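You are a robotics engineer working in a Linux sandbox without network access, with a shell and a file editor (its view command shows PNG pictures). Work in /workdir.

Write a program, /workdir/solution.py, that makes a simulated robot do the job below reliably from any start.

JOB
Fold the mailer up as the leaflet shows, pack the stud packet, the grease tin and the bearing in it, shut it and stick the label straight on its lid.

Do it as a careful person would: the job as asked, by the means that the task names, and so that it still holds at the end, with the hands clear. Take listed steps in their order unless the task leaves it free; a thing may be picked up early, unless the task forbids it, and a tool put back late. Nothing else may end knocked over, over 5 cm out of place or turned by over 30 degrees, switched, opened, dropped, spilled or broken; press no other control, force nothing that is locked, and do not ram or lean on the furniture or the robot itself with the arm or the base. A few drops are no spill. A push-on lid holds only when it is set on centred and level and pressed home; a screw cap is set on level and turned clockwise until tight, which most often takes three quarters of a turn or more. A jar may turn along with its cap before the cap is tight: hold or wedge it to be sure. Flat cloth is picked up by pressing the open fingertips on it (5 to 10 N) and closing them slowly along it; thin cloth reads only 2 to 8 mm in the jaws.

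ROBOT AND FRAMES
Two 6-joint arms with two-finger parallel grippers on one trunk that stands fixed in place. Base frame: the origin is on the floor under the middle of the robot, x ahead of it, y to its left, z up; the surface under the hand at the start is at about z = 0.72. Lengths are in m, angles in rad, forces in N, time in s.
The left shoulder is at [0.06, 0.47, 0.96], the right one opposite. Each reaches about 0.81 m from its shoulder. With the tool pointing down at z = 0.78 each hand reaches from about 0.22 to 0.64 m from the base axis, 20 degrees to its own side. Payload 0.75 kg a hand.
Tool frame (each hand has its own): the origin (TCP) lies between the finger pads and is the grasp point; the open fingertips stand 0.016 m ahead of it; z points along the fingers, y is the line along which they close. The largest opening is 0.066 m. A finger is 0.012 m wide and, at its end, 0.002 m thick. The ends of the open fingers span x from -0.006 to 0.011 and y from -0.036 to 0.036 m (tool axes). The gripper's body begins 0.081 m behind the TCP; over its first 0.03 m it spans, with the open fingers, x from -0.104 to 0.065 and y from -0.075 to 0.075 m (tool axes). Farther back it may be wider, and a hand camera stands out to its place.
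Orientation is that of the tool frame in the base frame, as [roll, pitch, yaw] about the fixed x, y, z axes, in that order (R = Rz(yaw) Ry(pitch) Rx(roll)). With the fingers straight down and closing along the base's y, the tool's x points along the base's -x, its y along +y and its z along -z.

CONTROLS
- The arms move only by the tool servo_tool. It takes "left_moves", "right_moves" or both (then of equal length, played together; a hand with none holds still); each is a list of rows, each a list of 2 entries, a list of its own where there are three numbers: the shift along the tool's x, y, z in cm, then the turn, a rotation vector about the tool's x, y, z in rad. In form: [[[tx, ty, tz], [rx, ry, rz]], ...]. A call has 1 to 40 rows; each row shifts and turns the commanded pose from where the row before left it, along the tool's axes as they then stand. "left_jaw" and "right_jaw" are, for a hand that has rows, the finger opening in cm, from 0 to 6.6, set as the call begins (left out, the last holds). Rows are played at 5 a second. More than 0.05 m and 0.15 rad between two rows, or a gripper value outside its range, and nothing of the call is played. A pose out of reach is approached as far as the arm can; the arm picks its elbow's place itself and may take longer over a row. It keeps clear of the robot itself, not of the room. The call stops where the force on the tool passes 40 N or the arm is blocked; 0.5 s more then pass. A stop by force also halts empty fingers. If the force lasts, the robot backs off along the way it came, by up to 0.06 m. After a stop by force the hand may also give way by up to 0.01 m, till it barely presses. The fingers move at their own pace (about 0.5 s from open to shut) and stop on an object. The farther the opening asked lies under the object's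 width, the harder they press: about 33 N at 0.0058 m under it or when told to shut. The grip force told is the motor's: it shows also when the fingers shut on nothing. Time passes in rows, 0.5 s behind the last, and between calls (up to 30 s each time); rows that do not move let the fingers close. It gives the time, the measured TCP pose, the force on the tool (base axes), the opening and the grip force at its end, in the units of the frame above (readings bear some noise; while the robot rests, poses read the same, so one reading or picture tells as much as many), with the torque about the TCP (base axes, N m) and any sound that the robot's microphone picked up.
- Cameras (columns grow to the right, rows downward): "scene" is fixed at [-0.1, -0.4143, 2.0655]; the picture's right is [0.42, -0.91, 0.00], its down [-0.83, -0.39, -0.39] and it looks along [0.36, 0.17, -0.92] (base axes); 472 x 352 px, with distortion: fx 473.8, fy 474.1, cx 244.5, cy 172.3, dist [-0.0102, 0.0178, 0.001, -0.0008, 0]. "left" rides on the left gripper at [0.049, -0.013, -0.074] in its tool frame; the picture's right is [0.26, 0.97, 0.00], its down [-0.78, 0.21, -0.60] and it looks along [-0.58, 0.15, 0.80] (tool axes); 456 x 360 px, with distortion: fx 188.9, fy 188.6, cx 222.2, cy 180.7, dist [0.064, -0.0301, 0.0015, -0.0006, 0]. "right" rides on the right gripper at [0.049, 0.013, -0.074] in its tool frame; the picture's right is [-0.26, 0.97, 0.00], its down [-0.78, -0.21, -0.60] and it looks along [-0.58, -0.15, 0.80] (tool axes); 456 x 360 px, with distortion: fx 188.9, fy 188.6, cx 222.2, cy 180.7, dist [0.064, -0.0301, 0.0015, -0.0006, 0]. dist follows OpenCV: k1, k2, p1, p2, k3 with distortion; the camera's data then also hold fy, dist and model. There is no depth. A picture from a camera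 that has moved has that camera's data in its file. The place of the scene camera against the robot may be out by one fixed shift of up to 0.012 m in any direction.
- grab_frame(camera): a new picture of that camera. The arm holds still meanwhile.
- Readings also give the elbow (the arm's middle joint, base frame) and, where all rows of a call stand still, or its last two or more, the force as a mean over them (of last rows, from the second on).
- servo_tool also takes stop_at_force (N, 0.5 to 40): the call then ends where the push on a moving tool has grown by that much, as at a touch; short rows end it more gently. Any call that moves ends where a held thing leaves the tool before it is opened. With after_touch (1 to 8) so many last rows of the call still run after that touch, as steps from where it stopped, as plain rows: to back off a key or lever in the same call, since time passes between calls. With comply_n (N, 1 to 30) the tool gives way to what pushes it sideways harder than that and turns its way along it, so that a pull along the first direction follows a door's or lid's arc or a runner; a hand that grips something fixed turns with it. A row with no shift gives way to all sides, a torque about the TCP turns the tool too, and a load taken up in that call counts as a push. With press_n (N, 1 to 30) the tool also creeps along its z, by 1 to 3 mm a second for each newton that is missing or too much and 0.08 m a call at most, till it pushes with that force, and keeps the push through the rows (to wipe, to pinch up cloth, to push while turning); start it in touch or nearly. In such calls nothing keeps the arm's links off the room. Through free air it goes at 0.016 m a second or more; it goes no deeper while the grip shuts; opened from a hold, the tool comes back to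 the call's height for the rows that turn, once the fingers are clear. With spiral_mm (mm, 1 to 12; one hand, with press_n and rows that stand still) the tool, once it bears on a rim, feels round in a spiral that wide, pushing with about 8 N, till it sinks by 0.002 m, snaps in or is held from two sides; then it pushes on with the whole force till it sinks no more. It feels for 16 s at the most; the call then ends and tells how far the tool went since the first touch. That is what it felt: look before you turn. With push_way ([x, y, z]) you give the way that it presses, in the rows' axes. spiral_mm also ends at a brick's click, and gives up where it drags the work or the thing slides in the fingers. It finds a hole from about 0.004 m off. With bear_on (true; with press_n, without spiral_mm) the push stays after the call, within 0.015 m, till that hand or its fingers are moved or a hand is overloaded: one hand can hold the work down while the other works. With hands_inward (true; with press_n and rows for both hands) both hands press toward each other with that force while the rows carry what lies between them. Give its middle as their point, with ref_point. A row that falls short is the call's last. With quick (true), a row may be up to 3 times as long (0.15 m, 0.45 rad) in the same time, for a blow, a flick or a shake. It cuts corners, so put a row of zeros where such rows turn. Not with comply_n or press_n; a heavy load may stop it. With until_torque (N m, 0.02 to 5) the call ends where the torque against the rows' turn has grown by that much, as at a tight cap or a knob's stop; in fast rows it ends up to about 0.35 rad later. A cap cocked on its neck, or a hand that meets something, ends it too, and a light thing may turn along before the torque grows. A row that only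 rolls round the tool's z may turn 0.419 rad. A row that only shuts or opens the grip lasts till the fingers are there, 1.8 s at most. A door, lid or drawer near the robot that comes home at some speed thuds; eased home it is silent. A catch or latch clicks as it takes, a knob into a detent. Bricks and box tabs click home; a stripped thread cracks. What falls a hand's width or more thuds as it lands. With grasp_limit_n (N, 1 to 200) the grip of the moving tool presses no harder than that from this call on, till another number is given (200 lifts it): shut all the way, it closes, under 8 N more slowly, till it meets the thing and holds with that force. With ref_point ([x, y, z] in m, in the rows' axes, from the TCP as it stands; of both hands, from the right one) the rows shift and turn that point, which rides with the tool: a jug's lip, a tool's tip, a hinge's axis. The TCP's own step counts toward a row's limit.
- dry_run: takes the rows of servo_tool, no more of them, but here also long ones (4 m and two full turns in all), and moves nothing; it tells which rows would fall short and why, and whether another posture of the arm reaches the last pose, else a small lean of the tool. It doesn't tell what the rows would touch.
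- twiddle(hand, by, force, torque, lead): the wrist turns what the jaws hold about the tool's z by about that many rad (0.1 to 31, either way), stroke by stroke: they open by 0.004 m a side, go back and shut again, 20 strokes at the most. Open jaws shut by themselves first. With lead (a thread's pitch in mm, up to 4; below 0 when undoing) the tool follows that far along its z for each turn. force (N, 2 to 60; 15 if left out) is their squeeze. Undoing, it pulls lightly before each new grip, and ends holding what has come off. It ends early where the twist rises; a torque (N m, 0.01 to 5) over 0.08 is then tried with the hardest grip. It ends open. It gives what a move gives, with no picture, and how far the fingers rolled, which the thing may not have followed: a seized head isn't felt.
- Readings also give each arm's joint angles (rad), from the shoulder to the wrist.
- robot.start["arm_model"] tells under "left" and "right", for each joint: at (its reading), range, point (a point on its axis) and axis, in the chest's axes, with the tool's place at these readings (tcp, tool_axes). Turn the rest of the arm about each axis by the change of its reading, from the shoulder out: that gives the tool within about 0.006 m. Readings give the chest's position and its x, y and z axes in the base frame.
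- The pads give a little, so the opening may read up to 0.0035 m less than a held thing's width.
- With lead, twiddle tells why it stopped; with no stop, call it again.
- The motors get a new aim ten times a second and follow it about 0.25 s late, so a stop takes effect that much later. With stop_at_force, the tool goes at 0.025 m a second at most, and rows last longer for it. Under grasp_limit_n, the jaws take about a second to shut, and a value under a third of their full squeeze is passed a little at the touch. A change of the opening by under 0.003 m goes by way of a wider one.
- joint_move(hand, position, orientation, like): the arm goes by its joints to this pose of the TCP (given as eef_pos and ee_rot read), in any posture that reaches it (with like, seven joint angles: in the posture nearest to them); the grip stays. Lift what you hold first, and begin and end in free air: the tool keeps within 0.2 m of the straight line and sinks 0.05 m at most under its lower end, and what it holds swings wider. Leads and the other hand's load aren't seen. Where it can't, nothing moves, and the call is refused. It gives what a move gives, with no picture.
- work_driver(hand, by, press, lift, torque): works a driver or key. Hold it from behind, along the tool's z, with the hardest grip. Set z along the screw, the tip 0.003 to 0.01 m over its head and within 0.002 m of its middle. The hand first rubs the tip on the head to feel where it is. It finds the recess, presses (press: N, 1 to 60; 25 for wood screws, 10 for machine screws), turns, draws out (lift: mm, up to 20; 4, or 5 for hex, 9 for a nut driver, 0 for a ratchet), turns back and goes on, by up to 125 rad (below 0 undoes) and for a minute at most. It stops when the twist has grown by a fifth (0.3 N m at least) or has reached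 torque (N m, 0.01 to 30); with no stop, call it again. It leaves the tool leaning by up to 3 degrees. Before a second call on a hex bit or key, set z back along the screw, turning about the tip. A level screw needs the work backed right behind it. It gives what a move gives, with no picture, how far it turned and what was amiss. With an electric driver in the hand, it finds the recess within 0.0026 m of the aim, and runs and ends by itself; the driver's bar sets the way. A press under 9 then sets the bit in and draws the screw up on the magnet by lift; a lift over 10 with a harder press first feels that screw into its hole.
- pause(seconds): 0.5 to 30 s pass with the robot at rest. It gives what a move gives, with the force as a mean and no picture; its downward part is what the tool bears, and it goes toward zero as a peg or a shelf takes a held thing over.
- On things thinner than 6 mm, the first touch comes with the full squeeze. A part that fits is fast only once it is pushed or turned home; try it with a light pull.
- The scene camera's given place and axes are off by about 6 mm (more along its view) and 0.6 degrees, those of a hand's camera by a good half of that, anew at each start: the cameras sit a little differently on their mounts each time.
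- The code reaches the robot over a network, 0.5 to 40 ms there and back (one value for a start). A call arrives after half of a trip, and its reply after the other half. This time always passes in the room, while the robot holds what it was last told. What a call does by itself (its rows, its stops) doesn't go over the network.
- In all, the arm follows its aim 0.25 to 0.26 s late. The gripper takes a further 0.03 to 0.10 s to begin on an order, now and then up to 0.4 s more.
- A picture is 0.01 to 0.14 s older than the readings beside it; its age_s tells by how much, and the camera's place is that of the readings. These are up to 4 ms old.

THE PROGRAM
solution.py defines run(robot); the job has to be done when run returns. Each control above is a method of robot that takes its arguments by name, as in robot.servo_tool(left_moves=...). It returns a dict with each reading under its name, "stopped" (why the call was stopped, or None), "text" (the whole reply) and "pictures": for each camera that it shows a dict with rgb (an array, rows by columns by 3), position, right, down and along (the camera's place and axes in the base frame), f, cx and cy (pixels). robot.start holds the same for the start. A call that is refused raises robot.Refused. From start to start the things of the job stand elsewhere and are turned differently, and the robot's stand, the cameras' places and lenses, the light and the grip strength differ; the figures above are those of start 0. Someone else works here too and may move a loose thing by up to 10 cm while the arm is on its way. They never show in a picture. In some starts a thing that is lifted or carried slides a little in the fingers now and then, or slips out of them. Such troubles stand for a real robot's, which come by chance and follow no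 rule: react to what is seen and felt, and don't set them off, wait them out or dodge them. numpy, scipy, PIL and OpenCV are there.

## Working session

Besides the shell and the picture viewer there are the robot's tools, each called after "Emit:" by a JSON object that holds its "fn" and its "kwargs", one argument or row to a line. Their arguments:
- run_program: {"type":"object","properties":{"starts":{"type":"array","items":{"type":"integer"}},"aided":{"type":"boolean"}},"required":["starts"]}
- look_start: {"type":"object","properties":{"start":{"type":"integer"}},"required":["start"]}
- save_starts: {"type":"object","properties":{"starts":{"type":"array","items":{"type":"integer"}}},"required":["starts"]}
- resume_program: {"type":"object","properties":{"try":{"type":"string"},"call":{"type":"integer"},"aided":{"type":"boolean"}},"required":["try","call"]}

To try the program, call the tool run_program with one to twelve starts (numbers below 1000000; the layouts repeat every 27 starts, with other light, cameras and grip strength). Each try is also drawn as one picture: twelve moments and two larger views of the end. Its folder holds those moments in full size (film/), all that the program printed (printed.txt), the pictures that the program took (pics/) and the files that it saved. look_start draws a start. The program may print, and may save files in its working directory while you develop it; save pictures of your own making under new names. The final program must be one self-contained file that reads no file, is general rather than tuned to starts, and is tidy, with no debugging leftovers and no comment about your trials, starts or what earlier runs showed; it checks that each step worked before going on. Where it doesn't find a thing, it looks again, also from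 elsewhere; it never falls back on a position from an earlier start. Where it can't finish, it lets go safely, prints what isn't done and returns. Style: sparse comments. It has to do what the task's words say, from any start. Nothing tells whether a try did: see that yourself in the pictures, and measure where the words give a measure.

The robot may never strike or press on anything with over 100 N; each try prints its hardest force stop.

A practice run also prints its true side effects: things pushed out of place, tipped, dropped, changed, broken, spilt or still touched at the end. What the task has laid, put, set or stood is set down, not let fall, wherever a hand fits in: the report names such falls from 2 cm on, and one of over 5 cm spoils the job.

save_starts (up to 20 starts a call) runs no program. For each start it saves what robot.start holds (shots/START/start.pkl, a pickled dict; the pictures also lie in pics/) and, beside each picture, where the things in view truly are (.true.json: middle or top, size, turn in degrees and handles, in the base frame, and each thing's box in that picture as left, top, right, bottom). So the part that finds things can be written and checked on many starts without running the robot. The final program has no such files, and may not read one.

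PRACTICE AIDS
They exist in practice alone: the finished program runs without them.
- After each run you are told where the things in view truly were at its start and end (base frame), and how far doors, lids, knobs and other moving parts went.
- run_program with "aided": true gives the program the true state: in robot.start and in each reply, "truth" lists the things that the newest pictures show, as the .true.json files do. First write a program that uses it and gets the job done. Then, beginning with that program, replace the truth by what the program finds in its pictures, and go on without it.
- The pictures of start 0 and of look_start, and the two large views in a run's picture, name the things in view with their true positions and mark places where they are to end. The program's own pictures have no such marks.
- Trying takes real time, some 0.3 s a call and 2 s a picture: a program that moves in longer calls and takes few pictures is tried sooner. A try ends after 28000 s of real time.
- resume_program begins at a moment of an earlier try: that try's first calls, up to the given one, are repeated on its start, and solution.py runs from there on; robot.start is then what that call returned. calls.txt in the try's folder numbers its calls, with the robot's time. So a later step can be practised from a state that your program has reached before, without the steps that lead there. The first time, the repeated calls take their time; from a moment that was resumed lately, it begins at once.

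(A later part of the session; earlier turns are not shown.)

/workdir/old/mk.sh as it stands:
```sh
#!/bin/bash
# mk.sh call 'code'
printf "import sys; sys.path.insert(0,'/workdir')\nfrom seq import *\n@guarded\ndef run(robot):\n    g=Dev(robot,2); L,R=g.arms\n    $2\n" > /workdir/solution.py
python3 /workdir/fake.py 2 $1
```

```bash
cd /workdir && cat build.sh full.sh mk.sh sum.sh; cat src/c_bench.py
```

```text
#!/bin/bash
cd /workdir && python3 - <<'P'
import glob,re
parts=[re.sub(r'^from \w_\w+ import \*\n| *self.peek\(.*\n','',open(f).read()).strip('\n') for f in sorted(glob.glob('src/[a-z]_*.py'))]
open('solution.py','w').write('\n\n\n'.join(parts)+'\n')
P
wc -l solution.py
#!/bin/bash
/workdir/mk.sh "g.prepare(); g.fold(); g.pack(); g.shut(); g.label(); g.look(); g.say('DONE')"
#!/bin/bash
printf "import sys; sys.path.insert(0,'/workdir')\nfrom dev1 import *\n@guarded\ndef run(g):\n    $1\n" > /workdir/solution.py
#!/bin/bash
G='RECOVER|EXC|DONE' N=${N:-6} W=400 /workdir/outs.sh "$@" | sed -E "s/ \(the readings[^[]*| ?; the commanded[^[]*//; s/stopped in row//; s/the force on the tool passed its limit at//; s/'in_place:[0-9]+', //; s/Failed\(.//" | cut -c1-170 | tr '\n' ' ' | sed 's/== /\n/g; s/RECOVER/\n   R/g'; echo
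from b_sight import *

VIEWS = [(220, 20, 140, -50, 20, 70), (70, -50, 190, -30, -20, 80), (120, -20, 60, -40, -30, 110), (130, -50, 120, -40, 0, 220),
         (145, 5, 80, -48, -26, 210), (210, 0, 80, 0, 30, 210), (140, 120, 130, 0, 10, 260), (180, 100, 170, 20, 20, 190)]
WATCH, FROM_FRONT, FROM_LOW = (190, 0, 150, -20, 0, 180), (120, -70, 170, -14, 12, 140), (180, 0, 100, -68, 0, 180)
STATION, NEAR_STATION, LID_STATION = np.array([(378.0, 10, -90), (320, 44, -90), (386, 58, -90)])
HEIGHTS = {"label": 75}
STAND = np.vstack([grid([x], np.arange(-700, 701, 10), z)[0] for x, z in [(STAND_X - 15 * k, STAND_Z) for k in range(6)] + [(STAND_X, z) for z in (53, 73, 93)]])


class Bench(Hands):
    """The hands with their cameras, and what is known of the things on the table."""

    def __init__(self, robot):
        super().__init__(robot)
        self.mailer = Mailer((330, -100, -90))
        self.station = STATION
        self.places, self.sightings, self.things = [], [], {}

    def shoot(self, *arms):
        self.move({arm: [arm.aim] * 2 for arm in arms})
        return [Shot(self.robot.grab_frame(camera=arm.name)["pictures"][arm.name], arm) for arm in arms]

    def work(self, paths, pace=30, jaws=None, place=None, **options):
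        """Follow paths in the mailer's axes. They are written for the right hand; the left takes their mirror image."""
        place = self.mailer.place if place is None else place
        self.move({arm: [placed(place, p if arm is self.right else mirrored(p)) for p in poses(path)] for arm, path in paths.items()}, pace, jaws, **options)

    def go(self, arm, path, pace=30, jaw=None, **options):
        self.work({arm: path}, pace, None if jaw is None else {arm: jaw}, **options)

    def both(self, path, pace=30, jaw=None, **options):
        self.work(dict.fromkeys(self.arms, path), pace, None if jaw is None else dict.fromkeys(self.arms, jaw), **options)

    def grip(self, arm, opening, limit=200):
        self.move({}, jaws={arm: opening}, grasp_limit_n=limit)

    def wait(self, seconds):
        self.call("pause", seconds=seconds)

    def adjust(self, sightings):
        """Fit the arms' errors and the blank's places to the sightings."""
        count = len(SPREAD)

        def unpack(state):
            return dict(zip(self.arms, state[:2 * count].reshape(2, -1) * SPREAD)), state[2 * count:].reshape(-1, 3)

        def misfit(state):
            errors, places = unpack(state)
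            misses = []
            for shot, series, camera, weight in sightings:
                a = inverse(flat(*places[series]) @ camera) @ shot.camera(errors[shot.arm])
                misses.append(weight @ np.r_[a[:3, 3], turn_of(a[:3, :3])])
            return np.r_[np.ravel(misses), state[:2 * count]]

        state = np.r_[self.left.errors / SPREAD, self.right.errors / SPREAD, np.ravel(self.places)]
        for scale in (30, 3):
            state = least_squares(misfit, state, loss="soft_l1", f_scale=scale, x_scale="jac", max_nfev=15).x
        errors, places = unpack(state)
        self.places, self.mailer.place = list(places), places[-1]
        for arm in self.arms:
            arm.errors = errors[arm]
        return misfit(state)

    def align(self, shift):
        for arm in self.arms:
            arm.errors[6] += shift
        self.mailer.place = self.mailer.place + (shift, 0, 0)

    def calibrate(self, place, lift):
        """Picture the flat blank from many sides to learn where the hands truly are."""
        known = [arm.errors for arm in self.arms]
        for higher in (0, 25, 50):
            shots = []
            for view in VIEWS:
                self.both(raised(view, lift + higher), place=place)
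                shots += self.shoot(*self.arms)
            self.mailer.locate(shots)
            series, rough = len(self.places), []
            self.places.append(self.mailer.place)
            for shot in shots:
                alone = Mailer(self.mailer.place)
                alone.hunt([shot], 54, 12, 6)
                rough.append((shot, alone.sighting(shot, (16, 10, 6, 3))))
            self.adjust(self.sightings + [(shot, series, *seen) for shot, seen in rough if seen])
            fine = [(shot, series, *seen) for shot in shots if (seen := self.mailer.sighting(shot, (5, 3, 3)))]
            if all(sum(shot.arm is arm for shot, *_ in fine) >= 5 for arm in self.arms):
                self.sightings += fine
                self.adjust(self.sightings)
                self.align(STAND_X - stand_edge(shots))
                return
            self.left.errors, self.right.errors = known
        raise Failed("the flat mailer wasn't seen well enough")

    def begin(self):
        for arm in self.arms:
            self.anchor(arm, shifted(arm.aim, 0, 0, max(10, 240 - arm.aim[2])))
        self.both((220, 0, 260, 0, 0, 90), jaw=66, place=(320, -90, -90))
        self.calibrate((320, -90, -90), 60)

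    def look(self, *hinges, among=({},), arms=None, views=()):
        """Find the mailer again, with the angles of its hinges; those named may be far from what was expected."""
        arms, mailer = arms or self.arms, self.mailer
        for span, lift in ((16, 0), (120, 0), (120, 70)):
            x, y, yaw = mailer.place
            place, shots = (np.clip(x, 280, 400), np.clip(y, -200, 200), yaw if abs(yaw + 90) < 15 else -90), []
            try:
                for view in (*views, WATCH):
                    self.work(dict.fromkeys(arms, [raised(WATCH, lift), raised(view, lift)]), jaws=dict.fromkeys(arms, 66), place=place)
                    shots += self.shoot(*arms)
            except Failed:
                if len(arms) == 1:
                    raise
                self.recover()
                continue
            mailer.hunt(shots, span, span / 4)
            mailer.gauge(shots, among)
            for hinge in hinges:
                mailer.gauge(shots, [{hinge: angle} for angle in range(-5, 126, 5)])
            if mailer.fit(shots, [name for name, angle in mailer.folds.items() if (angle or name in hinges) and name not in mailer.fixed]) > 0.6:
                return shots
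        raise Failed("the mailer wasn't found")

    def notice(self, shot, name, xs, ys):
        """Note where a thing shows. A grazing view counts only if it shows the thing clearly elsewhere."""
        height = HEIGHTS.get(name, 17)
        score, place = spot(shot, name, xs, ys, frame(height * Z))
        ray = shot.camera()[:3, 3] - (*place[:2], height)
        slant = np.hypot(*ray[:2]) / ray[2]
        if score > 0.7 and (slant < 1.5 or np.linalg.norm((place - self.things.get(name, 0))[:2]) > 3 + 5 * slant):
            self.things[name] = place
        return score > 0.7

    def notice_again(self, shot, name):
        return self.notice(shot, name, *(self.things[name][:2, None] + (-120, 120)))

    def survey(self, names, views, ys):
        """Look down from one place after another until all these things have been seen."""
        for x, y, z in views:
            arm = self.left if y > 0 else self.right
            self.travel(arm, (x, y, z, 0, 0, 0))
            shot, = self.shoot(arm)
            names = [name for name in names if not self.notice(shot, name, (STAND_X, WALL_X), np.clip((y - 250, y + 250), *ys))]
            if not names:
                return
        raise Failed(f"the {names[0]} wasn't found")

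    def route(self, arm, pose):
        """A path to the pose that passes over all that stands on the table."""
        top = max(np.vstack(self.mailer.bodies())[:, 2].max() + 20, 110)
        return [arm.drawn_in(backed(p, max(top - p[2], 0) / max(-pose_frame(p)[2, 2], 0.8))) for p in (arm.aim, pose)] + [full(pose)]

    def retire(self, arm):
        self.move({arm: self.route(arm, (330, -300 * arm.side, 200, 0, 0, 0))})

    def travel(self, arm, pose, jaw=66):
        other = self.other(arm)
        if other.side * other.aim[1] > -180 and arm.side * (pose[1] - other.aim[1]) > -300:
            self.retire(other)
        self.move({arm: self.route(arm, pose)}, jaws={arm: jaw})

    def recover(self):
        """Let go and draw both hands back into free air."""
        for arm in self.arms:
            with suppress(Failed):
                self.grip(arm, arm.opening + 14)
        for arm in self.arms:
            for way in (backed, raised):
                with suppress(Failed):
                    self.move({arm: arm.drawn_in(way(pushing(arm.aim, 0, 0, 0), np.clip(240 - arm.aim[2], 0, 50)))}, 12)
            with suppress(Failed):
                self.anchor(arm, arm.drawn_in(raised(arm.aim, 10)))

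    def achieve(self, what, step, done, tries=3):
        """Repeat a step until done() sees that it has worked."""
        for _ in range(tries):
            try:
                step()
            except Failed:
                self.recover()
            if done():
                return
        raise Failed(what)
```

```bash
cd /workdir && sed -n 1,260p src/d_fold.py
```

```text
from c_bench import *

SIDE_WALL = (84, -15, 28, 0, 13, 270)
OFF_SIDE_WALL = [SIDE_WALL, (85, -25, 110, 0, 13, 270), (170, -25, 140, 0, 5, 270)]
SIDE_STATES = [(90, 87, 93), (0, 0, 0), *product((0, 15, 30, 50), (0, 38), (12, 40, 70))]


def on_finger(pose, opening, way):
    """The pose that puts one open finger, the one further against way, where the given pose has its tips."""
    across = pose_frame(pose)[:3, 1]
    return shifted(pose, *(across * np.sign(across @ way) * opening / 2))


def unwound(path):
    path = np.array(path)
    path[:, 5] = np.unwrap(path[:, 5], period=360)
    return list(path)


def on_side(angle, push=2, inward=0):
    """Fingertips (u, z, push_u, push_z) that carry the far edge of a side which stands at this angle."""
    cos, sin = heading(angle)
    return 88.2 + 124 * cos, 124 * sin - 9.5, -push * sin - inward * cos, push * cos - inward * sin


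def spanning(back, front, lean, force):
    """The pose in which the fingers, coming from the side, touch these two points."""
    across = unit(back - front)
    up = np.cross(U, across)
    cos, sin = heading(lean)
    along = -(cos * up + sin * U)
    return pushing(frame_pose(frame((back + front) / 2 + 5 * sin * up, np.c_[np.cross(-across, along), -across, along]), 180), *force)


def lid_frame(angle):
    return frame((-8, 53, 62.4), turn(U * np.radians(angle)))


def roof(angle, tuck, opening, reach, down=0, forward=0):
    """One finger on the lid and one so far out on the tuck, with the push in the lid's axes."""
    cos, sin = heading(tuck)
    v, z = 1.5 * cos - reach * sin, 100.3 + reach * cos + 1.5 * sin
    contacts = carry(lid_frame(angle), [(0, 1.5, z - np.sqrt(opening ** 2 - (1.5 - v) ** 2)), (0, v, z)])
    return spanning(*contacts, np.interp(angle, (0, 40), (62, 50)), lid_frame(angle)[:3, :3] @ (0, -forward, -down))


def palm(angle, force):
    back = carry(lid_frame(angle), (0, 1.5, 45.5))
    return spanning(back, back - 66 * np.r_[0, heading(-10)], 50, (0, 0, -force))


class Folder(Bench):
    def at_station(self, within):
        return np.all(np.abs(self.mailer.place - self.station) < within)

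    def hold(self, arm, pose, press, jaw=0):
        self.go(arm, [raised(pose, 70), raised(pose, 9)], jaw=jaw)
        self.go(arm, [pose, pushing(pose, 0, 0, -press / 2), pushing(pose, 0, 0, -press)], 4)

    def slide(self):
        """Slide the flat blank toward its station under two fingertips, turning it by 40 degrees at most."""
        start = self.mailer.place
        start[2] = -90 + wrap(start[2] + 90)
        angle = np.clip(-90 - start[2], -40, 40)
        end = self.station if abs(angle) < 40 else np.r_[(400, -10) - 33 * heading(start[2] + angle + 90), start[2] + angle]
        paths = {}
        for arm in self.arms:
            spot = np.r_[(0, 20) - 85 * arm.side * heading(90 - start[2] - angle / 2), 3]
            tips = [carry(flat(*place), spot) for place in np.linspace(start, end, 4)]
            lean_x = np.interp(tips[0][0], (240, 400), (-10, 10))
            lean_y = arm.side * np.interp(arm.side * tips[0][1], (100, 250), (22, 50))
            paths[arm] = [full((*tip, lean_x, lean_y, 0)) for tip in tips]
        self.move({arm: [raised(path[0], 90), raised(path[0], 9)] for arm, path in paths.items()}, jaws=dict.fromkeys(self.arms, 0))
        self.move({arm: [path[0], pushing(path[0], 0, 0, -8)] for arm, path in paths.items()}, 4)
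        self.move({arm: [pushing(p, *(3 * unit(path[-1] - path[0])[:2]), -8) for p in path] for arm, path in paths.items()}, 10)
        self.move({arm: [path[-1], raised(path[-1], 60)] for arm, path in paths.items()}, 15)
        self.mailer.place = end.copy()

    def tow(self):
        """Draw the mailer to its station by its front wall."""
        cos, sin = heading(self.mailer.folds["front"])
        grasp = (26, -51.5 - 44 * cos, 1.5 + 44 * sin, -8, 0, 180)
        way = [shifted(grasp, 120, -20, 80, -10, 15), shifted(grasp, 0, -12, 45, 0, 18), shifted(grasp, 0, 0, 20, 0, 8), grasp]
        self.go(self.left, way, 15, 30)
        self.grip(self.left, 0)
        self.mailer.place = self.station.copy()
        self.go(self.left, raised(grasp, 1), 12)
        self.grip(self.left, 30)
        self.go(self.left, way[::-1])

    def bring_to(self, station):
        """Move the mailer to a station, or as far to the left of it as the label feeder asks."""
        self.station = np.maximum(station, (0, carry(flat(*self.things["label"]), 45 * V)[1].clip(max=-340) + 415, -90))
        step = self.tow if self.mailer.folds["front"] > 50 else self.slide
        self.achieve("the mailer can't be put in place", step, lambda: self.look() and self.at_station((8, 12, 3.5)), 9)

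    def attempt(self, what, step, done, tries=4):
        """Achieve a step for which the mailer has to lie at its station."""
        def in_place():
            if not self.at_station((16, 24, 7)):
                self.bring_to(self.station)
            step()

        self.achieve(what, in_place, done, tries)

    def pinch_up(self, arm, edge, outward, spin, tilt, length, squeeze, press):
        """Bend a flat flap up: one finger stands behind its hinge, the other catches its edge, and the hand rolls.
        Tells how much farther out the fingers should have stood."""
        out, gap = np.r_[heading(outward), 0], 0.43 * (66 - length)
        pivot = np.r_[edge, 3] + out * (gap - 66)
        level = raised(swung(np.r_[pivot + 33 * out, 0, 0, spin], pivot, out, tilt), 5 * abs(heading(tilt)[1]))

        def rolled(roll, rise, force=0, inward=0):
            rise += max(0, -3 - 66 * heading(roll)[1])
            pose = swung(level, pivot + out * gap / 2, np.cross(out, Z), roll)
            return pushing(shifted(pose, *(rise * Z - inward * out)), *(-force * Z - inward * out / 2))

        def heights():
            pose = relative(self.mailer.place, arm.pose())
            return np.array([on_finger(pose, 66, way * out * (arm.side, 1, 1))[2] for way in (-1, 1)])

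        self.go(arm, [rolled(0, 60), rolled(0, 7)], jaw=66)
        self.settle(arm, 1.2)
        self.go(arm, [rolled(2, 0), rolled(2, 0, 10)], 3)
        inner = heights()[0]
        self.go(arm, [rolled(-7, 0, 10), rolled(-7, -1, 10, 3)], 3)
        step = heights()[1] - inner
        roll = np.degrees((step + 0.3) / 66)
        for _ in range(3):
            self.go(arm, rolled(roll, 0, press, 3), 3)
            slack = np.diff(heights())[0] - step
            if slack > 0:
                break
            roll += np.degrees((0.4 - slack) / 66)
        self.grip(arm, 50, squeeze)
        margin = arm.opening - max(length - 1.5, 54)
        correction = 2 if arm.opening < 51 else min(margin - 2.5, 0) / 2
        if margin > 0:
            self.go(arm, [rolled(roll, -1, press, 3) for roll in np.linspace(0, 35, 8)], 3)
            roll = 35
        self.go(arm, rolled(roll, 0, 3), jaw=arm.opening + 4, grasp_limit_n=200)
        self.go(arm, rolled(roll, 3), jaw=66)
        self.go(arm, [rolled(roll, 30), rolled(0, 60)], 15)
        return correction

    def start_flap(self, arm, flap, edge, outward, *pinch):
        def step():
            nonlocal edge
            edge = edge + heading(outward) * self.pinch_up(arm, edge, outward, *pinch)
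            self.mailer.folds[flap] = 10

        if not self.mailer.lifted(flap):
            self.attempt("a flap doesn't lift off the table", step, lambda: self.look(flap) and self.mailer.lifted(flap), 8)

    def push_front(self):
        holder = (30, 42, 4, -40, 0, 90)

        def finger(angle, radius, push, inward=0, drop=0):
            cos, sin = heading(angle)
            return (20, -51.5 - radius * cos, 1.5 + radius * sin - drop, -15, np.interp(angle, (0, 30, 60), (3, 7, 20)), 180,
                    0, inward * cos + push * sin, push * cos - inward * sin)

        self.hold(self.right, holder, 22)
        self.go(self.left, [(20, -118, z, -15, 3, 180) for z in (70, 10)], jaw=0)
        self.go(self.left, (20, -117, 3, -15, 3, 180), 4)
        for path in ([finger(14, 62, 0, 10, 12), finger(30, 62, 7, 10, 12), finger(45, 62, 7, 6, 12), finger(60, 62, 7, 3, 12)],
                     [finger(angle, 45, 8.4) for angle in range(75, 136, 15)]):
            self.work({self.left: path, self.right: [pushing(holder, 0, -0.7 * p[7], -22) for p in path]}, 8)
        self.wait(10)
        away = [finger(125, 45, 7), finger(110, 45, 5), finger(90, 45, 2), finger(60, 45, 0), (20, -80, 110, -15, 20, 180)]
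        self.work({self.left: away, self.right: pushing(holder, 0, 0, -15)}, 15)
        self.go(self.right, [raised(holder, 10), raised(holder, 80)])
        self.mailer.folds["front"] = 83

    def carry_back(self):
        """Fold the back wall by carrying the lid over by its wing."""
        left, right = self.arms
        near, far = (65, 8, 4, -45, 0, 90), (185, 0, 4, -20, 0, 0)
        flat_grasp = np.array([110, 176, 1.5, -90, 0, -90])
        arc = unwound([swung(swung(flat_grasp, (77, 0, 1.5), -V, 40 - angle * 7 / 17), (0, 51.5, 1.5), U, angle) for angle in range(0, 146, 5)])
        under = [on_finger((u, 176, z, -50, 0, -90), 24, Z) for u, z in ((134, 10), (134, 3.5), (120, 3.5))]
        self.hold(right, near, 15)
        self.go(left, [(134, 150, 100, -50, 0, 90), (134, 150, 100, -50, 0, -90), under[0]], jaw=24)
        self.go(left, under[1:] + arc[:1], 5)
        self.grip(left, 0, 12)
        if left.opening < 1:
            raise Failed("the wing isn't in the fingers")
        self.go(left, arc[1:20])
        self.go(left, arc[18:7:-1])
        self.go(right, [shifted(near, 5, 0, 11), shifted(near, 85, 0, 56)], 15)
        self.hold(right, far, 22, 66)
        self.go(left, arc[9:25])
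        self.go(left, arc[25:])
        self.wait(10)
        self.go(left, arc[28:14:-1])
        self.grip(left, 40)
        self.mailer.folds.update({"back": 75, "lid": 1, ("wing", -1): 2})
        self.go(left, [shifted(arc[15], 5, 0, 45), shifted(arc[15], 45, 0, 70), (210, 30, 170, -40, 0, 180)])
        self.go(right, [raised(far, 5), raised(far, 60)])

    def raise_wall(self, wall, angle, fold, flap, *pinch):
        folds = self.mailer.folds

        def step():
            self.start_flap(self.left, flap, *pinch)
            fold()

        self.attempt(f"the {wall} wall isn't up", step, lambda: self.look(wall) and folds[wall] > angle)

    def raise_walls(self):
        self.raise_wall("front", 72, self.push_front, "front", (30, -111.5), -90, 180, -10, 59, 11, 20)
        self.bring_to(NEAR_STATION)
        self.raise_wall("back", 62, self.carry_back, ("wing", -1), (128, 168), 0, 90, 20, 51, 8, 15)
        self.bring_to(STATION)

    def pinch_front_ear(self, arm):
        """Sweep a front ear round with one finger and pinch it against its wall."""
        def jaws(angle, radius=32, behind=4, force=0):
            ahead = heading(angle + 90)
            return np.r_[(85, -75) + radius * heading(angle) - behind * ahead, 28, -44, 0, 174, force * ahead]

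        pinch = (52, -50, 28, -44, 0, 174)
        self.go(arm, [raised(jaws(0, 70, 22), 10), jaws(0, behind=20)], 20, 40)
        self.go(arm, [jaws(0)] + [jaws(angle, force=3) for angle in np.linspace(15, 90, 6)] + [jaws(135, 45, 0, 2)], 8)
        self.go(arm, pinch, jaw=0)
        self.wait(1)
        self.go(arm, shifted(pinch, 0, 6), jaw=40)
        self.go(arm, [jaws(90, behind=6), jaws(70, behind=20), raised(jaws(70, behind=70), 10)], 12)
        self.mailer.folds["front ear", arm.side] = 92

    def sweep_back_ear(self, arm):
        cos, sin = heading(self.mailer.folds["back"])
        root, inward = np.array([85, 51.5 + 20 * cos, 1.5 + 20 * sin]), np.array([0, -sin, cos])

        def finger(angle, radius=36, behind=6, force=0):
            along, ahead = (np.array([U, inward]).T @ heading(a) for a in (angle, angle + 90))
            yaw = np.interp(angle, (60, 160), (0, -18))
            return np.r_[root + along * radius - ahead * behind, -58 * heading(yaw), 90 + yaw, ahead * force]

        self.go(arm, [(180, 0, 70, -50, 0, 120), shifted(finger(0, 62, 18), 0, 0, 8, 6), finger(0, behind=16)], 20, 0)
        self.go(arm, [finger(0)] + [finger(angle, force=3) for angle in np.linspace(15, 90, 6)], 8)
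        self.go(arm, [finger(angle, force=3) for angle in np.linspace(105, 162, 5)], 8)
        self.wait(6)
        self.go(arm, [finger(140, force=2), finger(115, force=1), finger(90, behind=10), finger(70, behind=20), shifted(finger(70, behind=55), 0, 0, 18, 8)], 15)
        self.mailer.folds["back ear", arm.side] = 88
        self.mailer.folds["back"] -= 6

    def fold_ears(self, arm):
        holder, floor = self.other(arm), (45, -15, 4, -10, 5, 270)
        ears = {("front ear", arm.side): self.pinch_front_ear, ("back ear", arm.side): self.sweep_back_ear}
        above = [shifted(floor, 115, 0, 106), raised(floor, 106)]

        def unfolded():
            return [ear for ear in ears if self.mailer.folds[ear] < 65]

        def step():
            self.work({holder: above, arm: (190, -40, 80, -44, 0, 174)})
            self.hold(holder, floor, 20)
            for ear in unfolded():
                ears[ear](arm)
```

```bash
cd /workdir && cat src/a_core.py; cat dry.py | head -120
```

```text
"""Fold the mailer, pack it, shut it and label it.

Lengths are in mm and z counts from the table top. A hand's pose is
(x, y, z, lean_x, lean_y, spin, push_x, push_y, push_z): where its fingertips are, how far the
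fingers lean from straight down and are turned about the vertical, in degrees, and the force in N
with which they are to push. The mailer's axes are u along its length and v from front to back.
"""
from contextlib import suppress
from copy import copy
from itertools import product

import cv2
import numpy as np
from scipy.ndimage import gaussian_filter1d
from scipy.optimize import least_squares
from scipy.spatial.distance import cdist

TABLE = 720.0
STAND_X, STAND_Z, WALL_X = 177.0, 113.0, 650.0
TIP = np.array([2.5, 0.0, 16.0])
JOINTS = [0, 1, 3, 4, 5, 6]
FRICTION = np.array([5.0, 11.0, 7.5, 3.5, 3.0, 5.0]) / 1000
STIFFNESS = np.array([100, 250, 240, 50, 150, 40]) * 1000.0
DOWN = np.diag([-1.0, 1.0, -1.0])
U, V, Z = np.eye(3)
# Spread of an arm's errors: joint zeros, base shift and tilt, link lengths, camera shift and turn.
SPREAD = np.r_[[0.015] * 3, [0.05] * 3, [5.0] * 3, [0.006] * 2, [3.0] * 2, [4.0] * 3, [0.006] * 3]
# Boxes round one half of the hand, from its fingertips: rail, camera, bracket and wrist.
HAND = np.array([[(-24, 0, -120), (18, 75, -97)], [(0, 0, -110), (63, 23, -84)], [(-110, 0, -146), (0, 22, -94)], [(-30, 0, -240), (30, 35, -120)]])


class Failed(Exception):
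    pass


def turn(vector):
    return cv2.Rodrigues(np.asarray(vector, float))[0]


def turn_of(rotation):
    skew = np.array([rotation[2, 1] - rotation[1, 2], rotation[0, 2] - rotation[2, 0], rotation[1, 0] - rotation[0, 1]])
    if np.trace(rotation) > 2.9999:
        return skew / 2
    return cv2.Rodrigues(np.ascontiguousarray(rotation))[0].ravel()


def frame(position=(0, 0, 0), rotation=np.eye(3)):
    result = np.eye(4)
    result[:3, :3], result[:3, 3] = rotation, position
    return result


def flat(x, y, yaw):
    return frame((x, y, 0), turn((0, 0, np.radians(yaw))))


def nudge(six):
    return frame(six[:3], turn(six[3:]))


def inverse(a):
    return frame(-a[:3, 3] @ a[:3, :3], a[:3, :3].T)


def carry(a, points):
    return np.asarray(points, float) @ a[:3, :3].T + a[:3, 3]


def heading(degrees):
    return np.array([np.cos(np.radians(degrees)), np.sin(np.radians(degrees))])


def bearing(vector):
    return np.degrees(np.arctan2(vector[1], vector[0]))


def wrap(degrees, period=360):
    return (degrees + period / 2) % period - period / 2


def pose_frame(pose):
    lean_x, lean_y, spin = np.radians(pose[3:6])
    return frame(pose[:3], turn((lean_y, -lean_x, 0)) @ turn((0, 0, spin)) @ DOWN)


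def full(pose):
    return np.r_[pose, np.zeros(9 - len(pose))]


def shifted(pose, *by):
    return full(pose) + full(by)


def raised(pose, by):
    return shifted(pose, 0, 0, by)


def backed(pose, by):
    return shifted(pose, *(-by * pose_frame(pose)[:3, 2]))


def poses(path):
    return [full(pose) for pose in ([path] if np.isscalar(path[0]) else path)]


def pushing(pose, *force):
    return np.r_[pose[:6], force]


def frame_pose(a, near):
    """The pose of a fingertip frame, with the spin that lies nearest to near."""
    lean = a[:2, 2] * np.arccos(np.clip(-a[2, 2], -1, 1)) / max(np.hypot(*a[:2, 2]), 1e-9)
    spin = bearing(-turn((-lean[1], lean[0], 0)) @ a[:3, 0])
    return np.r_[a[:3, 3], np.degrees(lean), near + wrap(spin - near), 0, 0, 0]


def swing(point, axis, degrees):
    rotation = turn(np.asarray(axis) * np.radians(degrees))
    return frame(point - rotation @ point, rotation)


def swung(pose, point, axis, degrees):
    return frame_pose(swing(point, axis, degrees) @ pose_frame(pose), pose[5])


def placed(place, pose):
    """A pose given in the axes of a thing at place = (x, y, yaw), in the table's axes."""
    a, pose = flat(*place), full(pose)
    return np.r_[carry(a, pose[:3]), a[:2, :2] @ pose[3:5], pose[5] + place[2], a[:3, :3] @ pose[6:]]


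def relative(place, pose):
    return placed((*inverse(flat(*place))[:2, 3], -place[2]), pose)


def clearance(pose, points, opening=66):
    """How far the hand with its tapering fingers stays from these points."""
    x, y, z = carry(inverse(pose_frame(pose)), points).T
    local, out = np.c_[x, abs(y), z][:, None], abs(y) - opening / 2
    fingers = np.max([0.14 * z - 5 - x, x - np.minimum(5.5 - 0.4 * z, 33), -out, out - np.minimum(2 - 0.44 * z, 28), z, -97 - z], 0)
    return min(fingers.min(), np.maximum(HAND[:, 0] - local, local - HAND[:, 1]).max(-1).min())


def mirrored(pose):
    return full(pose) * (-1, 1, 1, -1, 1, -1, -1, 1, 1) + full((0, 0, 0, 0, 0, 180))


def squared(axes):
    u, _, v = np.linalg.svd(np.array(axes).T)
    return u @ v


def camera_frame(picture):
    return frame(np.array(picture["position"]) * 1000 - (0, 0, TABLE), squared([picture[key] for key in ("right", "down", "along")]))


class Arm:
    """One arm's kinematics, its calibrated errors and what it was last told."""

    def __init__(self, name, start):
        model = start["arm_model"][name]
        chest = np.array(start["chest position"]) * 1000 - (0, 0, TABLE)
        self.name = name
        self.side = -1 if name == "left" else 1
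        self.zero = np.array(model["at"])[JOINTS]
        self.limits = np.array(model["range"])[JOINTS]
        self.points = np.array(model["point"])[JOINTS] * 1000 + chest
        axes = np.array(model["axis"])[JOINTS]
        self.axes = axes / np.linalg.norm(axes, axis=1)[:, None]
        self.home = frame(np.array(model["tcp"]) * 1000 + chest, squared(model["tool_axes"]))
        self.errors = np.zeros(len(SPREAD))
        self.read(start)
        self.restart()
        self.mount = inverse(self.reading) @ camera_frame(start["pictures"][name])

    def chain(self, q):
        a, points, axes = np.eye(4), [], []
        for point, axis, angle in zip(self.points, self.axes, q - self.zero):
            points.append(carry(a, point))
            axes.append(a[:3, :3] @ axis)
            rotation = turn(axis * angle)
            a = a @ frame(point - rotation @ point, rotation)
        return a @ self.home, np.array(points), np.array(axes)

    def tool(self, q, errors=None):
        """Where the tool truly is at these joint readings."""
        e = self.errors if errors is None else errors
        a, p, _ = self.chain(q + e[:6])
        a[:3, 3] += (e[11] * (p[2] - p[1]) + e[12] * (p[4] - p[2])) / 300 - p[1]
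        return frame(p[1] + e[6:9], turn((e[9], e[10], 0))) @ a

    def solve(self, goal, q, errors=None):
        q = q.copy()
        for _ in range(40):
            a = self.tool(q, errors)
            miss = np.r_[goal[:3, 3] - a[:3, 3], 300 * turn_of(goal[:3, :3] @ a[:3, :3].T)]
            if np.abs(miss).max() < 0.03:
                break
            _, points, axes = self.chain(q)
            jacobian = np.hstack([np.cross(axes, a[:3, 3] - points), 300 * axes])
            step = np.linalg.solve(jacobian @ jacobian.T + 20 * np.eye(6), jacobian @ miss)
            q = np.clip(q + step / max(1, np.abs(step).max() / 0.3), *self.limits.T)
        return q, np.abs(miss).max()

    def joints_for(self, pose, q):
        return self.solve(pose_frame(pose) @ frame(-TIP), q)

    def overreach(self, pose):
        return np.linalg.norm(backed(pose, 216)[:3] - self.points[1]) - 594

    def drawn_in(self, pose):
        """The pose, brought toward the shoulder if it lies near the end of the arm's reach."""
        return shifted(pose, *(heading(bearing(self.points[1] - pose[:3])) * max(self.overreach(pose) + 10, 0)))

    def sag(self, q, push):
        """How far the joints yield to the arm's weight and to the hand's push."""
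        a, p, axes = self.chain(q)
        wrist = np.cross(axes, p[4] - p)[:, 2]
        tool = np.cross(axes, a[:3, 3] - p)
        return (wrist * (0, 25, 34, 0, 0, 0) + tool[:, 2] * (0, 16, 6, 20, 0, 0)) * 1e-6 + tool @ push / STIFFNESS

    def read(self, reply):
        roll, pitch, yaw = reply[self.name + "_ee_rot"]
        rotation = turn((0, 0, yaw)) @ turn((0, pitch, 0)) @ turn((roll, 0, 0))
        self.reading = frame(np.array(reply[self.name + "_eef_pos"]) * 1000 - (0, 0, TABLE), rotation)
        angles = np.array(reply[self.name + "_joint angles"])[JOINTS]
        self.q = self.solve(self.reading, angles, 0 * SPREAD)[0]
        self.force = np.array(reply[self.name + "_ft_force"])
        self.opening = reply[self.name + "_opening"] * 1000

    def restart(self):
        """Take the measured pose as the commanded one."""
        self.command = self.reading
        self.aim_q = self.q
        self.way = np.zeros(6)
        self.trim = np.zeros(6)
        self.aim = self.pose()

    def pose(self):
        return frame_pose(self.tool(self.q) @ frame(TIP), np.degrees(self.side * (self.q[0] - self.q[5])))

    def lag(self):
        return np.linalg.norm((self.pose() - self.aim)[:3])

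    def step_to(self, pose, q):
        """The step of the command that brings the soft joints to q, leading them by their sag and friction."""
        self.trim *= np.exp(-np.abs(q - self.aim_q) / 0.2)
        self.way = np.clip(self.way + (q - self.aim_q) / 0.001, -1, 1)
        self.aim, self.aim_q = pose, q
        before = self.command
        self.command = self.chain(q + self.sag(q, pose[6:]) + FRICTION * self.way + self.trim)[0]
        return inverse(before) @ self.command


class Hands:
    """Moves both arms along paths of poses."""

    def __init__(self, robot):
        self.robot = robot
        self.left, self.right = self.arms = [Arm(name, robot.start) for name in ("left", "right")]
        self.reply = robot.start
        self.clicks = 0

    def call(self, control, **arguments):
        try:
            self.reply = getattr(self.robot, control)(**arguments)
        except self.robot.Refused as reason:
            raise Failed(reason) from None
        self.clicks += "click" in str(self.reply.get("heard"))
        for arm in self.arms:
            arm.read(self.reply)
        return self.reply

    def other(self, arm):
        return self.left if arm is self.right else self.right

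    def plan(self, paths, pace):
        """Poses and joints row by row, in step for all the arms given."""
        plans = {arm: [(arm.aim, arm.aim_q)] for arm in paths}
        for leg in range(max(map(len, paths.values()))):
            ends = {arm: (plans[arm][-1][0], path[min(leg, len(path) - 1)]) for arm, path in paths.items()}
            count = max(max(np.linalg.norm((b - a)[:3]) / pace, np.linalg.norm((b - a)[3:6]) / 6.5, 1) for a, b in ends.values())
            for arm, (a, b) in ends.items():
                for pose in np.linspace(a, b, int(np.ceil(count)) + 1)[1:]:
                    q, miss = arm.joints_for(pose, plans[arm][-1][1])
                    if miss > 2 or q[4] < 0.15:
                        raise Failed(f"the {arm.name} hand can't reach {np.round(pose[:6])}")
                    plans[arm].append((pose, q))
        return {arm: rows[1:] for arm, rows in plans.items()}

    def admits(self, arm, path):
        """Whether the robot would follow this path without meeting its own body."""
        twin = copy(arm)
        steps = [twin.step_to(*target) for target in self.plan({arm: poses(path)}, 60)[arm]]
        rows = [[(step[:3, 3] / 10).tolist(), turn_of(step[:3, :3]).tolist()] for step in steps]
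        return "short" not in self.robot.dry_run(**{arm.name + "_moves": rows})["text"]

    def move(self, paths, pace=30, jaws=None, **options):
        """Follow the paths at pace mm a row. Tells whether a stop that was asked for ended it."""
        jaws = jaws or {}
        plans = self.plan({arm: poses(paths.get(arm, arm.aim)) for arm in [*paths, *jaws]}, pace)
        options.update({arm.name + "_jaw": min(opening, 66) / 10 for arm, opening in jaws.items()})
        rows = {arm: [] for arm in plans}
        for targets in zip(*plans.values()):
            travel = max(np.abs(q - arm.aim_q).max() for arm, (_, q) in zip(plans, targets))
            steps = [arm.step_to(*target) for arm, target in zip(plans, targets)]
            steps = [(step[:3, 3] / 10, turn_of(step[:3, :3])) for step in steps]
            parts = 1 + int(max(max(np.linalg.norm(t) / 4.9, np.linalg.norm(r) / 0.148, travel / 0.17) for t, r in steps))
            for arm, (t, r) in zip(plans, steps):
                rows[arm] += [[(t @ turn(r * k / parts) / parts).tolist(), (r / parts).tolist()] for k in range(parts)]
        for first in range(0, max(map(len, rows.values())), 40):
            reply = self.call("servo_tool", **options, **{arm.name + "_moves": rows[arm][first:first + 40] for arm in rows})
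            if reply["stopped"] or "short" in reply["text"]:
                for arm in plans:
                    arm.restart()
                if reply["stopped"] and "stop_at_force" in options:
                    return True
                raise Failed(reply["stopped"] or "a hand fell short of its aim")
        return False

    def settle(self, arm, within=0.8, tries=3):
        """Trim the command until the fingertips are at their aim."""
        for _ in range(tries):
            if arm.lag() < within:
                break
            miss = arm.aim_q - arm.q
            wrong = np.abs(miss) > (0.001, 0.001, 0.0015, 0.003, 0.003, 0.01)
            arm.trim += miss * (wrong & (miss * arm.way > 0))
            arm.way = np.where(wrong, np.sign(miss), arm.way)
            self.move({arm: arm.aim})

    def anchor(self, arm, pose):
        """Go to a pose by an absolute order, so that the commanded pose is known."""
        q = self.plan({arm: [full(pose)]}, 60)[arm][-1][1]
        goal = arm.chain(q)[0]
        angles = [np.arctan2(goal[2, 1], goal[2, 2]), -np.arcsin(goal[2, 0]), np.arctan2(goal[1, 0], goal[0, 0])]
        self.call("joint_move", hand=arm.name, position=((goal[:3, 3] + (0, 0, TABLE)) / 1000).tolist(),
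                  orientation=[float(a) for a in angles], like=np.insert(q, 2, 0).tolist())
        arm.restart()
        if not self.reply["stopped"]:
            arm.command, arm.aim, arm.aim_q = goal, full(pose), q
from fake import *
for st in map(int,sys.argv[2:]) if sys.argv[2:] else range(27):
    g=Fake(st); t=time.time()
    try:
        g.prepare()
        if sys.argv[1]=='all': g.fold()
        else: g.mailer.folds.update(back=87,front=87,tuck=64)
        g.pack(); g.shut(); g.label(); g.both(raised(WATCH, 50))
    except (SystemExit,Failed) as e: print('EXC',e)
    print(st,*g.notes,round(time.time()-t)); g.report()
```

```bash
cd /workdir && cat dev1.py fake.py; ls runs | tail -15; grep -n "RECOVER\|look\|EXC" runs/085_start6/out.txt | cut -c1-260 | head -30; grep -n "short" runs/085_start6/log.txt | cut -c1-600 | head -3
```

```text
"""dev harness: logging, truth comparison and checkpoints around the real classes"""
import sys,pickle,re,os,glob,json,traceback,time,importlib,copy; sys.path.insert(0,'/workdir/src')
TOP=sorted(glob.glob('/workdir/src/[a-z]_*.py'))[-1].split('/')[-1][:-3]
globals().update(vars(importlib.import_module(TOP))|{'__name__':'dev1'})
import copy
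np.set_printoptions(suppress=True,precision=1,linewidth=200)
def f(v,d=0): return '('+' '.join(f'{x:z.{d}f}' for x in v)+')'
NAMES={'front':'front wall','back':'back wall','lid':'lid','tuck':'tuck flap'}
for s_,w_ in ((1,'right'),(-1,'left')):
    for k_,n_ in (('front ear','front ear'),('back ear','back ear'),('wing','lid wing'),('outer','outer wall'),('top','wall top'),('inner','inner wall')): NAMES[k_,s_]=w_+' '+n_
short=lambda n:''.join(w[0] for w in n.split())
Base=globals().get('Job',Folder)
class Tap:
    def __init__(s,robot): s.r=robot; s.start=robot.start; s.Refused=robot.Refused; s.n=0; s.T={}; s.new={}; s.note(robot.start)
    def note(s,r): s.new={t['name']:t for t in r.get('truth',[])}; s.T.update(s.new); [t.update(n=s.n) for t in s.new.values()]
    def __getattr__(s,k):
        def call(**a):
            s.n+=1; r=getattr(s.r,k)(**a); s.note(r); return r
        return call
class Dev(Base):
    G=np.zeros(2); cheat=False
    def __init__(s,robot):
        sys.stdout=open('out.txt','w',buffering=1); s.log=open('log.txt','w',buffering=1); s.shown={}; tap=Tap(robot)
        if robot.start['time']<.5: super().__init__(tap)
        s.robot=tap
    def save(s,name):
        d={k:v for k,v in vars(s).items() if k not in ('robot','log','reply','last')}
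        for sh,*_ in s.sightings: sh.rgb=sh.card=None
        print('ck',s.robot.n,name,file=s.log)
        pickle.dump((d,s.robot.n,s.robot.T),open(f'ck_{s.robot.n:04d}_{name}.pkl','wb'))
    def load(s,run,call):
        d,s.robot.n,T=pickle.load(open(glob.glob(f'/workdir/runs/{run}*/ck_{call:04d}_*.pkl')[0],'rb')); vars(s).update(d); s.reply=s.robot.start; s.robot.T={**T,**s.robot.T}; s.shown={}
    def say(s,*a): print(*a); print(*a,file=s.log)
    def true(s,n):
        t=s.robot.T.get(n); return np.r_[np.array(t['centre'][:2])*1000+s.G,t['yaw']] if t else np.full(3,np.nan)
    def changes(s):
        o=[]
        if 'mailer' in s.robot.new:
            d=relative(s.mailer.place,np.r_[s.true('mailer')[:2],0,0,0,s.true('mailer')[2]])[[0,1,5]]; d[2]=wrap(d[2]); t=s.robot.T['mailer']['tilt']; o.append('M'+f(d)+(f't{t}' if t else ''))
        for n,t in sorted(s.robot.new.items()):
            if 'now' in t and n.startswith('mailer') and abs(t['now']-s.shown.get(n,0))>1.5: s.shown[n]=t['now']; o.append(short(n[7:])+f"={t['now']:.0f}")
        for n in WIDTHS:
            if (t:=s.robot.new.get(n)) and np.abs(np.subtract(p:=(*np.array(t['centre'])*1000,t['yaw']/2,t['tilt']),s.shown.get(n,0))).max()>3: s.shown[n]=p; o.append(n[:2]+f((*p[:2],p[2]-720,t['yaw']))+(f"t{t['tilt']}" if t['tilt'] else ''))
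        return ' '.join(o)
    def call(s,control,**k):
        r=super().call(control,**k); B=s.mailer.place
        print(f"#{s.robot.n}",*[f"{a.name[0].upper()}{f(relative(B,a.aim)[:3])} e{f((relative(B,a.pose())-relative(B,a.aim))[:3])} F{f(a.force@flat(*B)[:3,:3])}"+(f" o{a.opening:.0f}" if .5<a.opening<65 else '') for a in s.arms if a.name+'_moves' in k],s.changes(),r.get('heard') or '',file=s.log)
        if r['stopped'] or 'short' in r['text']: s.say(f'  !#{s.robot.n}',(r['stopped'] or r['text'][r['text'].find('short')-60:])[:150])
        return r
    def adjust(s,sg):
        r=super().adjust(sg); n=len(sg)*6; print('  adjust',len(sg),'rms',round(float(np.sqrt(np.mean(r[:n]**2))),2),'prior',round(float(np.sqrt(np.mean(r[n:]**2))),2),s.changes(),file=s.log); return r
    def calibrate(s,*a):
        super().calibrate(*a); s.G=np.nan_to_num(s.G+(s.mailer.place-s.true('mailer'))[:2]); s.say('cal',f(s.mailer.place,1),'gauge',f(s.G,1))
    def shoot(s,*a):
        r=super().shoot(*a); s.last=getattr(s,'last',[])[-5:]+r; return r
    def dump(s,kind,n,*extra):
        S=[copy.copy(x) for x in s.last[-n:]]
        for x in S: x.given=x.camera(); x.arm=None; x.rgb=np.float16(x.rgb); x.card=np.int8(x.card)
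        pickle.dump((S,s.robot.T,set(s.robot.new),s.G,*extra),open(f'{kind}_{s.robot.n:04d}.pkl','wb'))
    def look(s,*h,**k):
        before=copy.deepcopy(s.mailer); m=s.mailer; SH.clear(); n0=s.robot.n
        try: r=super().look(*h,**k)
        except Failed:
            if not s.cheat: raise
            r=s.last
        finally:
            s.dump('look',len(k.get('arms') or s.arms)*(1+len(k.get('views',()))),before,h); T={n:t['now'] if (t:=s.robot.T.get('mailer '+w)) and t['n']>n0+1 else np.nan for n,w in NAMES.items()}; old=getattr(s,'told',dict.fromkeys(T,0)); s.told={n:m.folds[n] if np.isnan(T[n]) else T[n] for n in T}
            s.say(f'look#{s.robot.n} t{s.reply["time"]:.0f}',f(SH,2),f(m.place),'e'+f(wrap(m.place-s.true('mailer'))),*[f'{short(NAMES[n])} {s.told[n]:.0f}'+'?'*int(np.isnan(T[n]))+(f'/{m.folds[n]:.0f}' if abs(T[n]-m.folds[n])>3 else '') for n in T if n in h or abs(T[n]-m.folds[n])>7 or abs(s.told[n]-old[n])>4])
        if s.cheat:
            m.folds.update({n:a for n,a in T.items() if abs(a-m.folds[n])>4})
            if np.abs(wrap(m.place-s.true('mailer'))).max()>3: m.place=s.true('mailer')
        s.save('look'); return r
    def notice(s,shot,name,*a):
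        r=super().notice(shot,name,*a)
        if r:
            e=wrap(s.things[name]-s.true(name))[:3 if name in YAWS else 2]; print('notice',name,f(s.things[name]),f(e),f(SC[-1:],2),file=s.log)
            if np.abs(e).max()>15: s.say('  notice',name,f(s.things[name]),'e',f(e))
        return r
    def peek(s): s.robot.grab_frame(camera='right')
    def glance(s,arm):
        r=super().glance(arm)
        if arm.aim[2]<50: s.dump('low',1,s.things,arm.aim)
        return r
    def close_in(s,arm,n,g):
        r=super().close_in(arm,n,g)
        if not r: s.say(f'  again#{s.robot.n}',n,f(s.things[n]))
        return r
    def rel(s,n):
        t=s.robot.T.get(n)
        return n[:2]+f(relative(s.true('mailer'),np.r_[s.true(n)[:2],t['centre'][2]*1000-720,0,0,t['yaw']])[[0,1,2,5]])+(f"t{t['tilt']}" if t['tilt'] else '') if t else ''
    def packed(s,n):
        r=super().packed(n); s.say('  packed',n,r,*[s.rel(k) for k in WIDTHS]); return r
    def label_on(s,p):
        r=super().label_on(p); s.dump('label',1,p,s.mailer); s.say(f'label#{s.robot.n}',r,s.rel('label'),s.robot.T.get('label',{}).get('foot_top_z','')); return r
    def park(s,n):
        super().park(n); s.say(f'  parked#{s.robot.n}',n,f(s.things[n])); s.save('park')
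    def recover(s):
        e=sys.exc_info()[1]; s.say(f'RECOVER#{s.robot.n}',repr(e)[:150],[x.name+':'+str(x.lineno) for x in traceback.extract_tb(e.__traceback__) if x.name not in ('go','work','move','achieve','<lambda>')] if e else ''); super().recover()
SH=[]; Mailer.fixed=frozenset()
def _spy(cls,name,fn):
    old=getattr(cls,name)
    def new(*a,**k): r=old(*a,**k); fn(r); return r
    setattr(cls,name,new)
_spy(Mailer,'fit',SH.append)
import c_bench; SC=[]; _spy(c_bench,'spot',lambda r:SC.append(r[0]))
def guarded(fn):
    def run(robot):
        g=Dev(robot)
        try: fn(g)
        except Exception as e: g.say('EXC',repr(e),[(x.name,x.lineno) for x in traceback.extract_tb(e.__traceback__)][1:])
    return run
"""ideal robot for dry runs: reach, joint rates, room clearance, swept volume"""
import sys; sys.path.insert(0,'/workdir')
from dev1 import *
import off,lay
ROOMP=np.vstack([grid([STAND_X],np.arange(-600,601,10),z).reshape(-1,3) for z in (53,73,93,113)])
WALLP=np.vstack([grid([655],np.arange(-600,601,20),z).reshape(-1,3) for z in range(0,300,20)])
NEIGH=np.vstack([grid(range(375,465,6),range(313,500,6),z).reshape(-1,3) for z in (10,25,40)]+[grid((387,393,399,437,443,449),range(330,500,6),z).reshape(-1,3) for z in (50,66)]+[grid(range(180,290,10),range(373,500,10),z).reshape(-1,3) for z in (10,30,52)]+[grid(range(295,372,10),range(387,500,10),22).reshape(-1,3)]
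  +[[(568-72*(1-z/287),y,z) for y in range(450,600,10) for z in range(5,288,10)]])
LEAF=np.vstack([carry(flat(*p),[(u,-72*(1-z/287),z) for u in range(-210,211,15) for z in range(10,288,15)]) for p in ((564,-476,-80),(520,-549,-88))])
import e_pack; e_pack.spot=lambda *a:(1,np.zeros(3))
def upper(pose,pts):
    local=carry(inverse(pose_frame(pose)),pts)[:,None].repeat(4,1); local[...,1]=np.abs(local[...,1]); H=HAND
    return np.maximum(H[:,0]-local,local-H[:,1]).max(-1).min()
def card(m): return np.vstack([carry(a,p.points*k+(1-k)*p.corners.mean(0)) for a,p in zip(m.frames(),PANELS.values()) for k in (1,.6)])
HP=np.vstack([np.array(list(product(*[np.linspace(a,b,5) for a,b in zip(*box)])))*(1,s,1) for box in [*HAND,np.array([(-12,0,-97),(25,20,-40)]),np.array([(-5,0,-40),(8,5,0)])] for s in (1,-1)])
class Fake(Base):
    def __init__(s,st):
        class R: start=off.start(st); Refused=KeyError
        super().__init__(R); s.T=lay.truth(st); s.rows=0; s.trace=[]; s.n=0; s.pics=0; s.notes=[]
    def call(s,control,**k):
        s.n+=1; s.clicks+=1; s.rows+=2.5+max(len(k.get(h+'_moves',[])) for h in ('left','right'))+5*k.get('seconds',0)
        for a in s.arms:
            a.q=a.aim_q
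            if a.name+'_jaw' in k: a.opening={5:59.5,0:38}.get(k[a.name+'_jaw'],10*k[a.name+'_jaw'])
        s.reply={'stopped':None,'text':''}; return s.reply
    def move(s,paths,pace=30,jaws=None,**k):
        who='/'.join(x.name for x in traceback.extract_stack()[1:-1] if x.name not in ('go','work','both','achieve','step','<lambda>','grip','shoot','attempt','in_place','fold'))
        for a,j in (jaws or {}).items(): a.jaw=j
        if paths:
            try: pl=s.plan({a:poses(p) for a,p in paths.items()},pace)
            except Failed as e: print('FAIL',who,e); raise
            for a,rows in pl.items():
                q0=a.aim_q
                C=card(s.mailer); o=s.other(a)
                for i,(p,q) in enumerate(rows): s.trace.append((who,a.name,p,q,np.abs(q-q0).max(),getattr(a,'jaw',66),upper(p,C),clearance(p,carry(pose_frame(pl[o][i][0] if o in pl else o.aim),HP),getattr(a,'jaw',66)))); q0=q
        return super().move(paths,pace,jaws,**k)
    def shoot(s,*a): s.pics+=len(a); return [None]
    def look(s,*h,**k):
        m=s.mailer; m.hunt=m.gauge=lambda *a:None; m.fit=lambda *a:1
        m.folds.update({n:10 for n in h if not m.folds[n]}); m.lifted=lambda n:m.folds[n]>0
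        return super().look(*h,**k)
    def calibrate(s,place,lift):
        for v in VIEWS: s.both(raised(v,lift),place=place)
        if lift: s.mailer.place=lay.xy(s.T['mailer'])
    def notice(s,shot,name,xs,ys):
        if name not in s.things: s.things[name]=lay.xy(s.T[name])
        return True
    def measure_label(s): s.travel(s.right, placed(s.things['label'], (0, -10, 150, 0, 0, 90))); return 75
    def peek(s,*a): pass
    def admits(s,a,p): return True
    def label_grasp(s,h):
        r=super().label_grasp(h); s.notes.append('L'+f(r)); return r
    def label_on(s,p): return np.zeros(3)
    def recover(s): traceback.print_exc(limit=0); raise SystemExit
    def packed(s,n): super().packed(n); return True
    def pick(s,n,l,a): r=super().pick(n,l,a); s.notes.append(n[:2]+r[0].name[0]+f((r[1],r[0].aim[5]))); return r
    def park(s,n): super().park(n); s.notes.append('>'+f(s.things[n][1:]))
    def report(s):
        W={}
        for who,h,p,q,d,j,c,o in s.trace: W.setdefault((who,h),[]).append((clearance(p,STAND,j),clearance(p,WALLP,j),clearance(p,NEIGH,j),np.degrees(q[4]),175-np.degrees(np.abs(q[[3,5]]).max()),-np.degrees(d),np.degrees(q[2]),c,o,clearance(p,LEAF,j),70-np.degrees(q[1])))
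        for k,v in W.items():
            m=np.min(v,0)
            if (m<(4,5,0,13,12,-30,20,6,10,10,5)).any(): print(k,f(m))
        print('time',s.rows/5,'calls',s.n,'pics',s.pics)
082_start9
083_start11
084_start11
085_start10
085_start12
085_start15
085_start16
085_start19
085_start22
085_start23
085_start25
085_start5
085_start6
085_start7
085_start9
5:look#96 t134 (0.98) (312 -99 -85) e(0 0 1)
6:look#104 t149 (0.98) (374 2 -89) e(-2 0 1)
8:look#152 t214 (0.95) (375 2 -89) e(0 1 1) fw 11?
12:RECOVER#155 Failed('a hand fell short of its aim') ['in_place:102', 'step:206', 'push_front:164']
13:look#167 t236 (0.97) (368 -18 -89) e(1 1 1) fw 12?
14:look#175 t249 (0.94) (378 7 -89) e(0 1 1)
18:RECOVER#178 Failed('a hand fell short of its aim') ['in_place:102', 'step:206', 'push_front:164']
19:look#190 t272 (0.98) (372 -13 -89) e(1 1 1) fw 11?
23:RECOVER#193 Failed('a hand fell short of its aim') ['in_place:102', 'step:206', 'push_front:164']
24:look#205 t295 (0.97) (365 -32 -89) e(0 0 1) fw 11?
25:look#213 t308 (0.97) (379 7 -89) e(0 1 1)
29:RECOVER#216 Failed('a hand fell short of its aim') ['in_place:102', 'step:206', 'push_front:164']
30:look#228 t331 (0.98) (373 -14 -89) e(0 1 1) fw 12?
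31:EXC Failed("the front wall isn't up") [('run', 5), ('fold', 14), ('raise_walls', 211), ('raise_wall', 208), ('attempt', 104), ('achieve', 183)]
140:  !#155 m can: row 10 (row 10: the arm would meet the robot's body; short by 0.017 m and 0.0 rad)
143:RECOVER#155 Failed('a hand fell short of its aim') ['in_place:102', 'step:206', 'push_front:164']
167:  !#178 m can: row 10 (row 10: the arm would meet the robot's body; short by 0.018 m and 0.0 rad)
```

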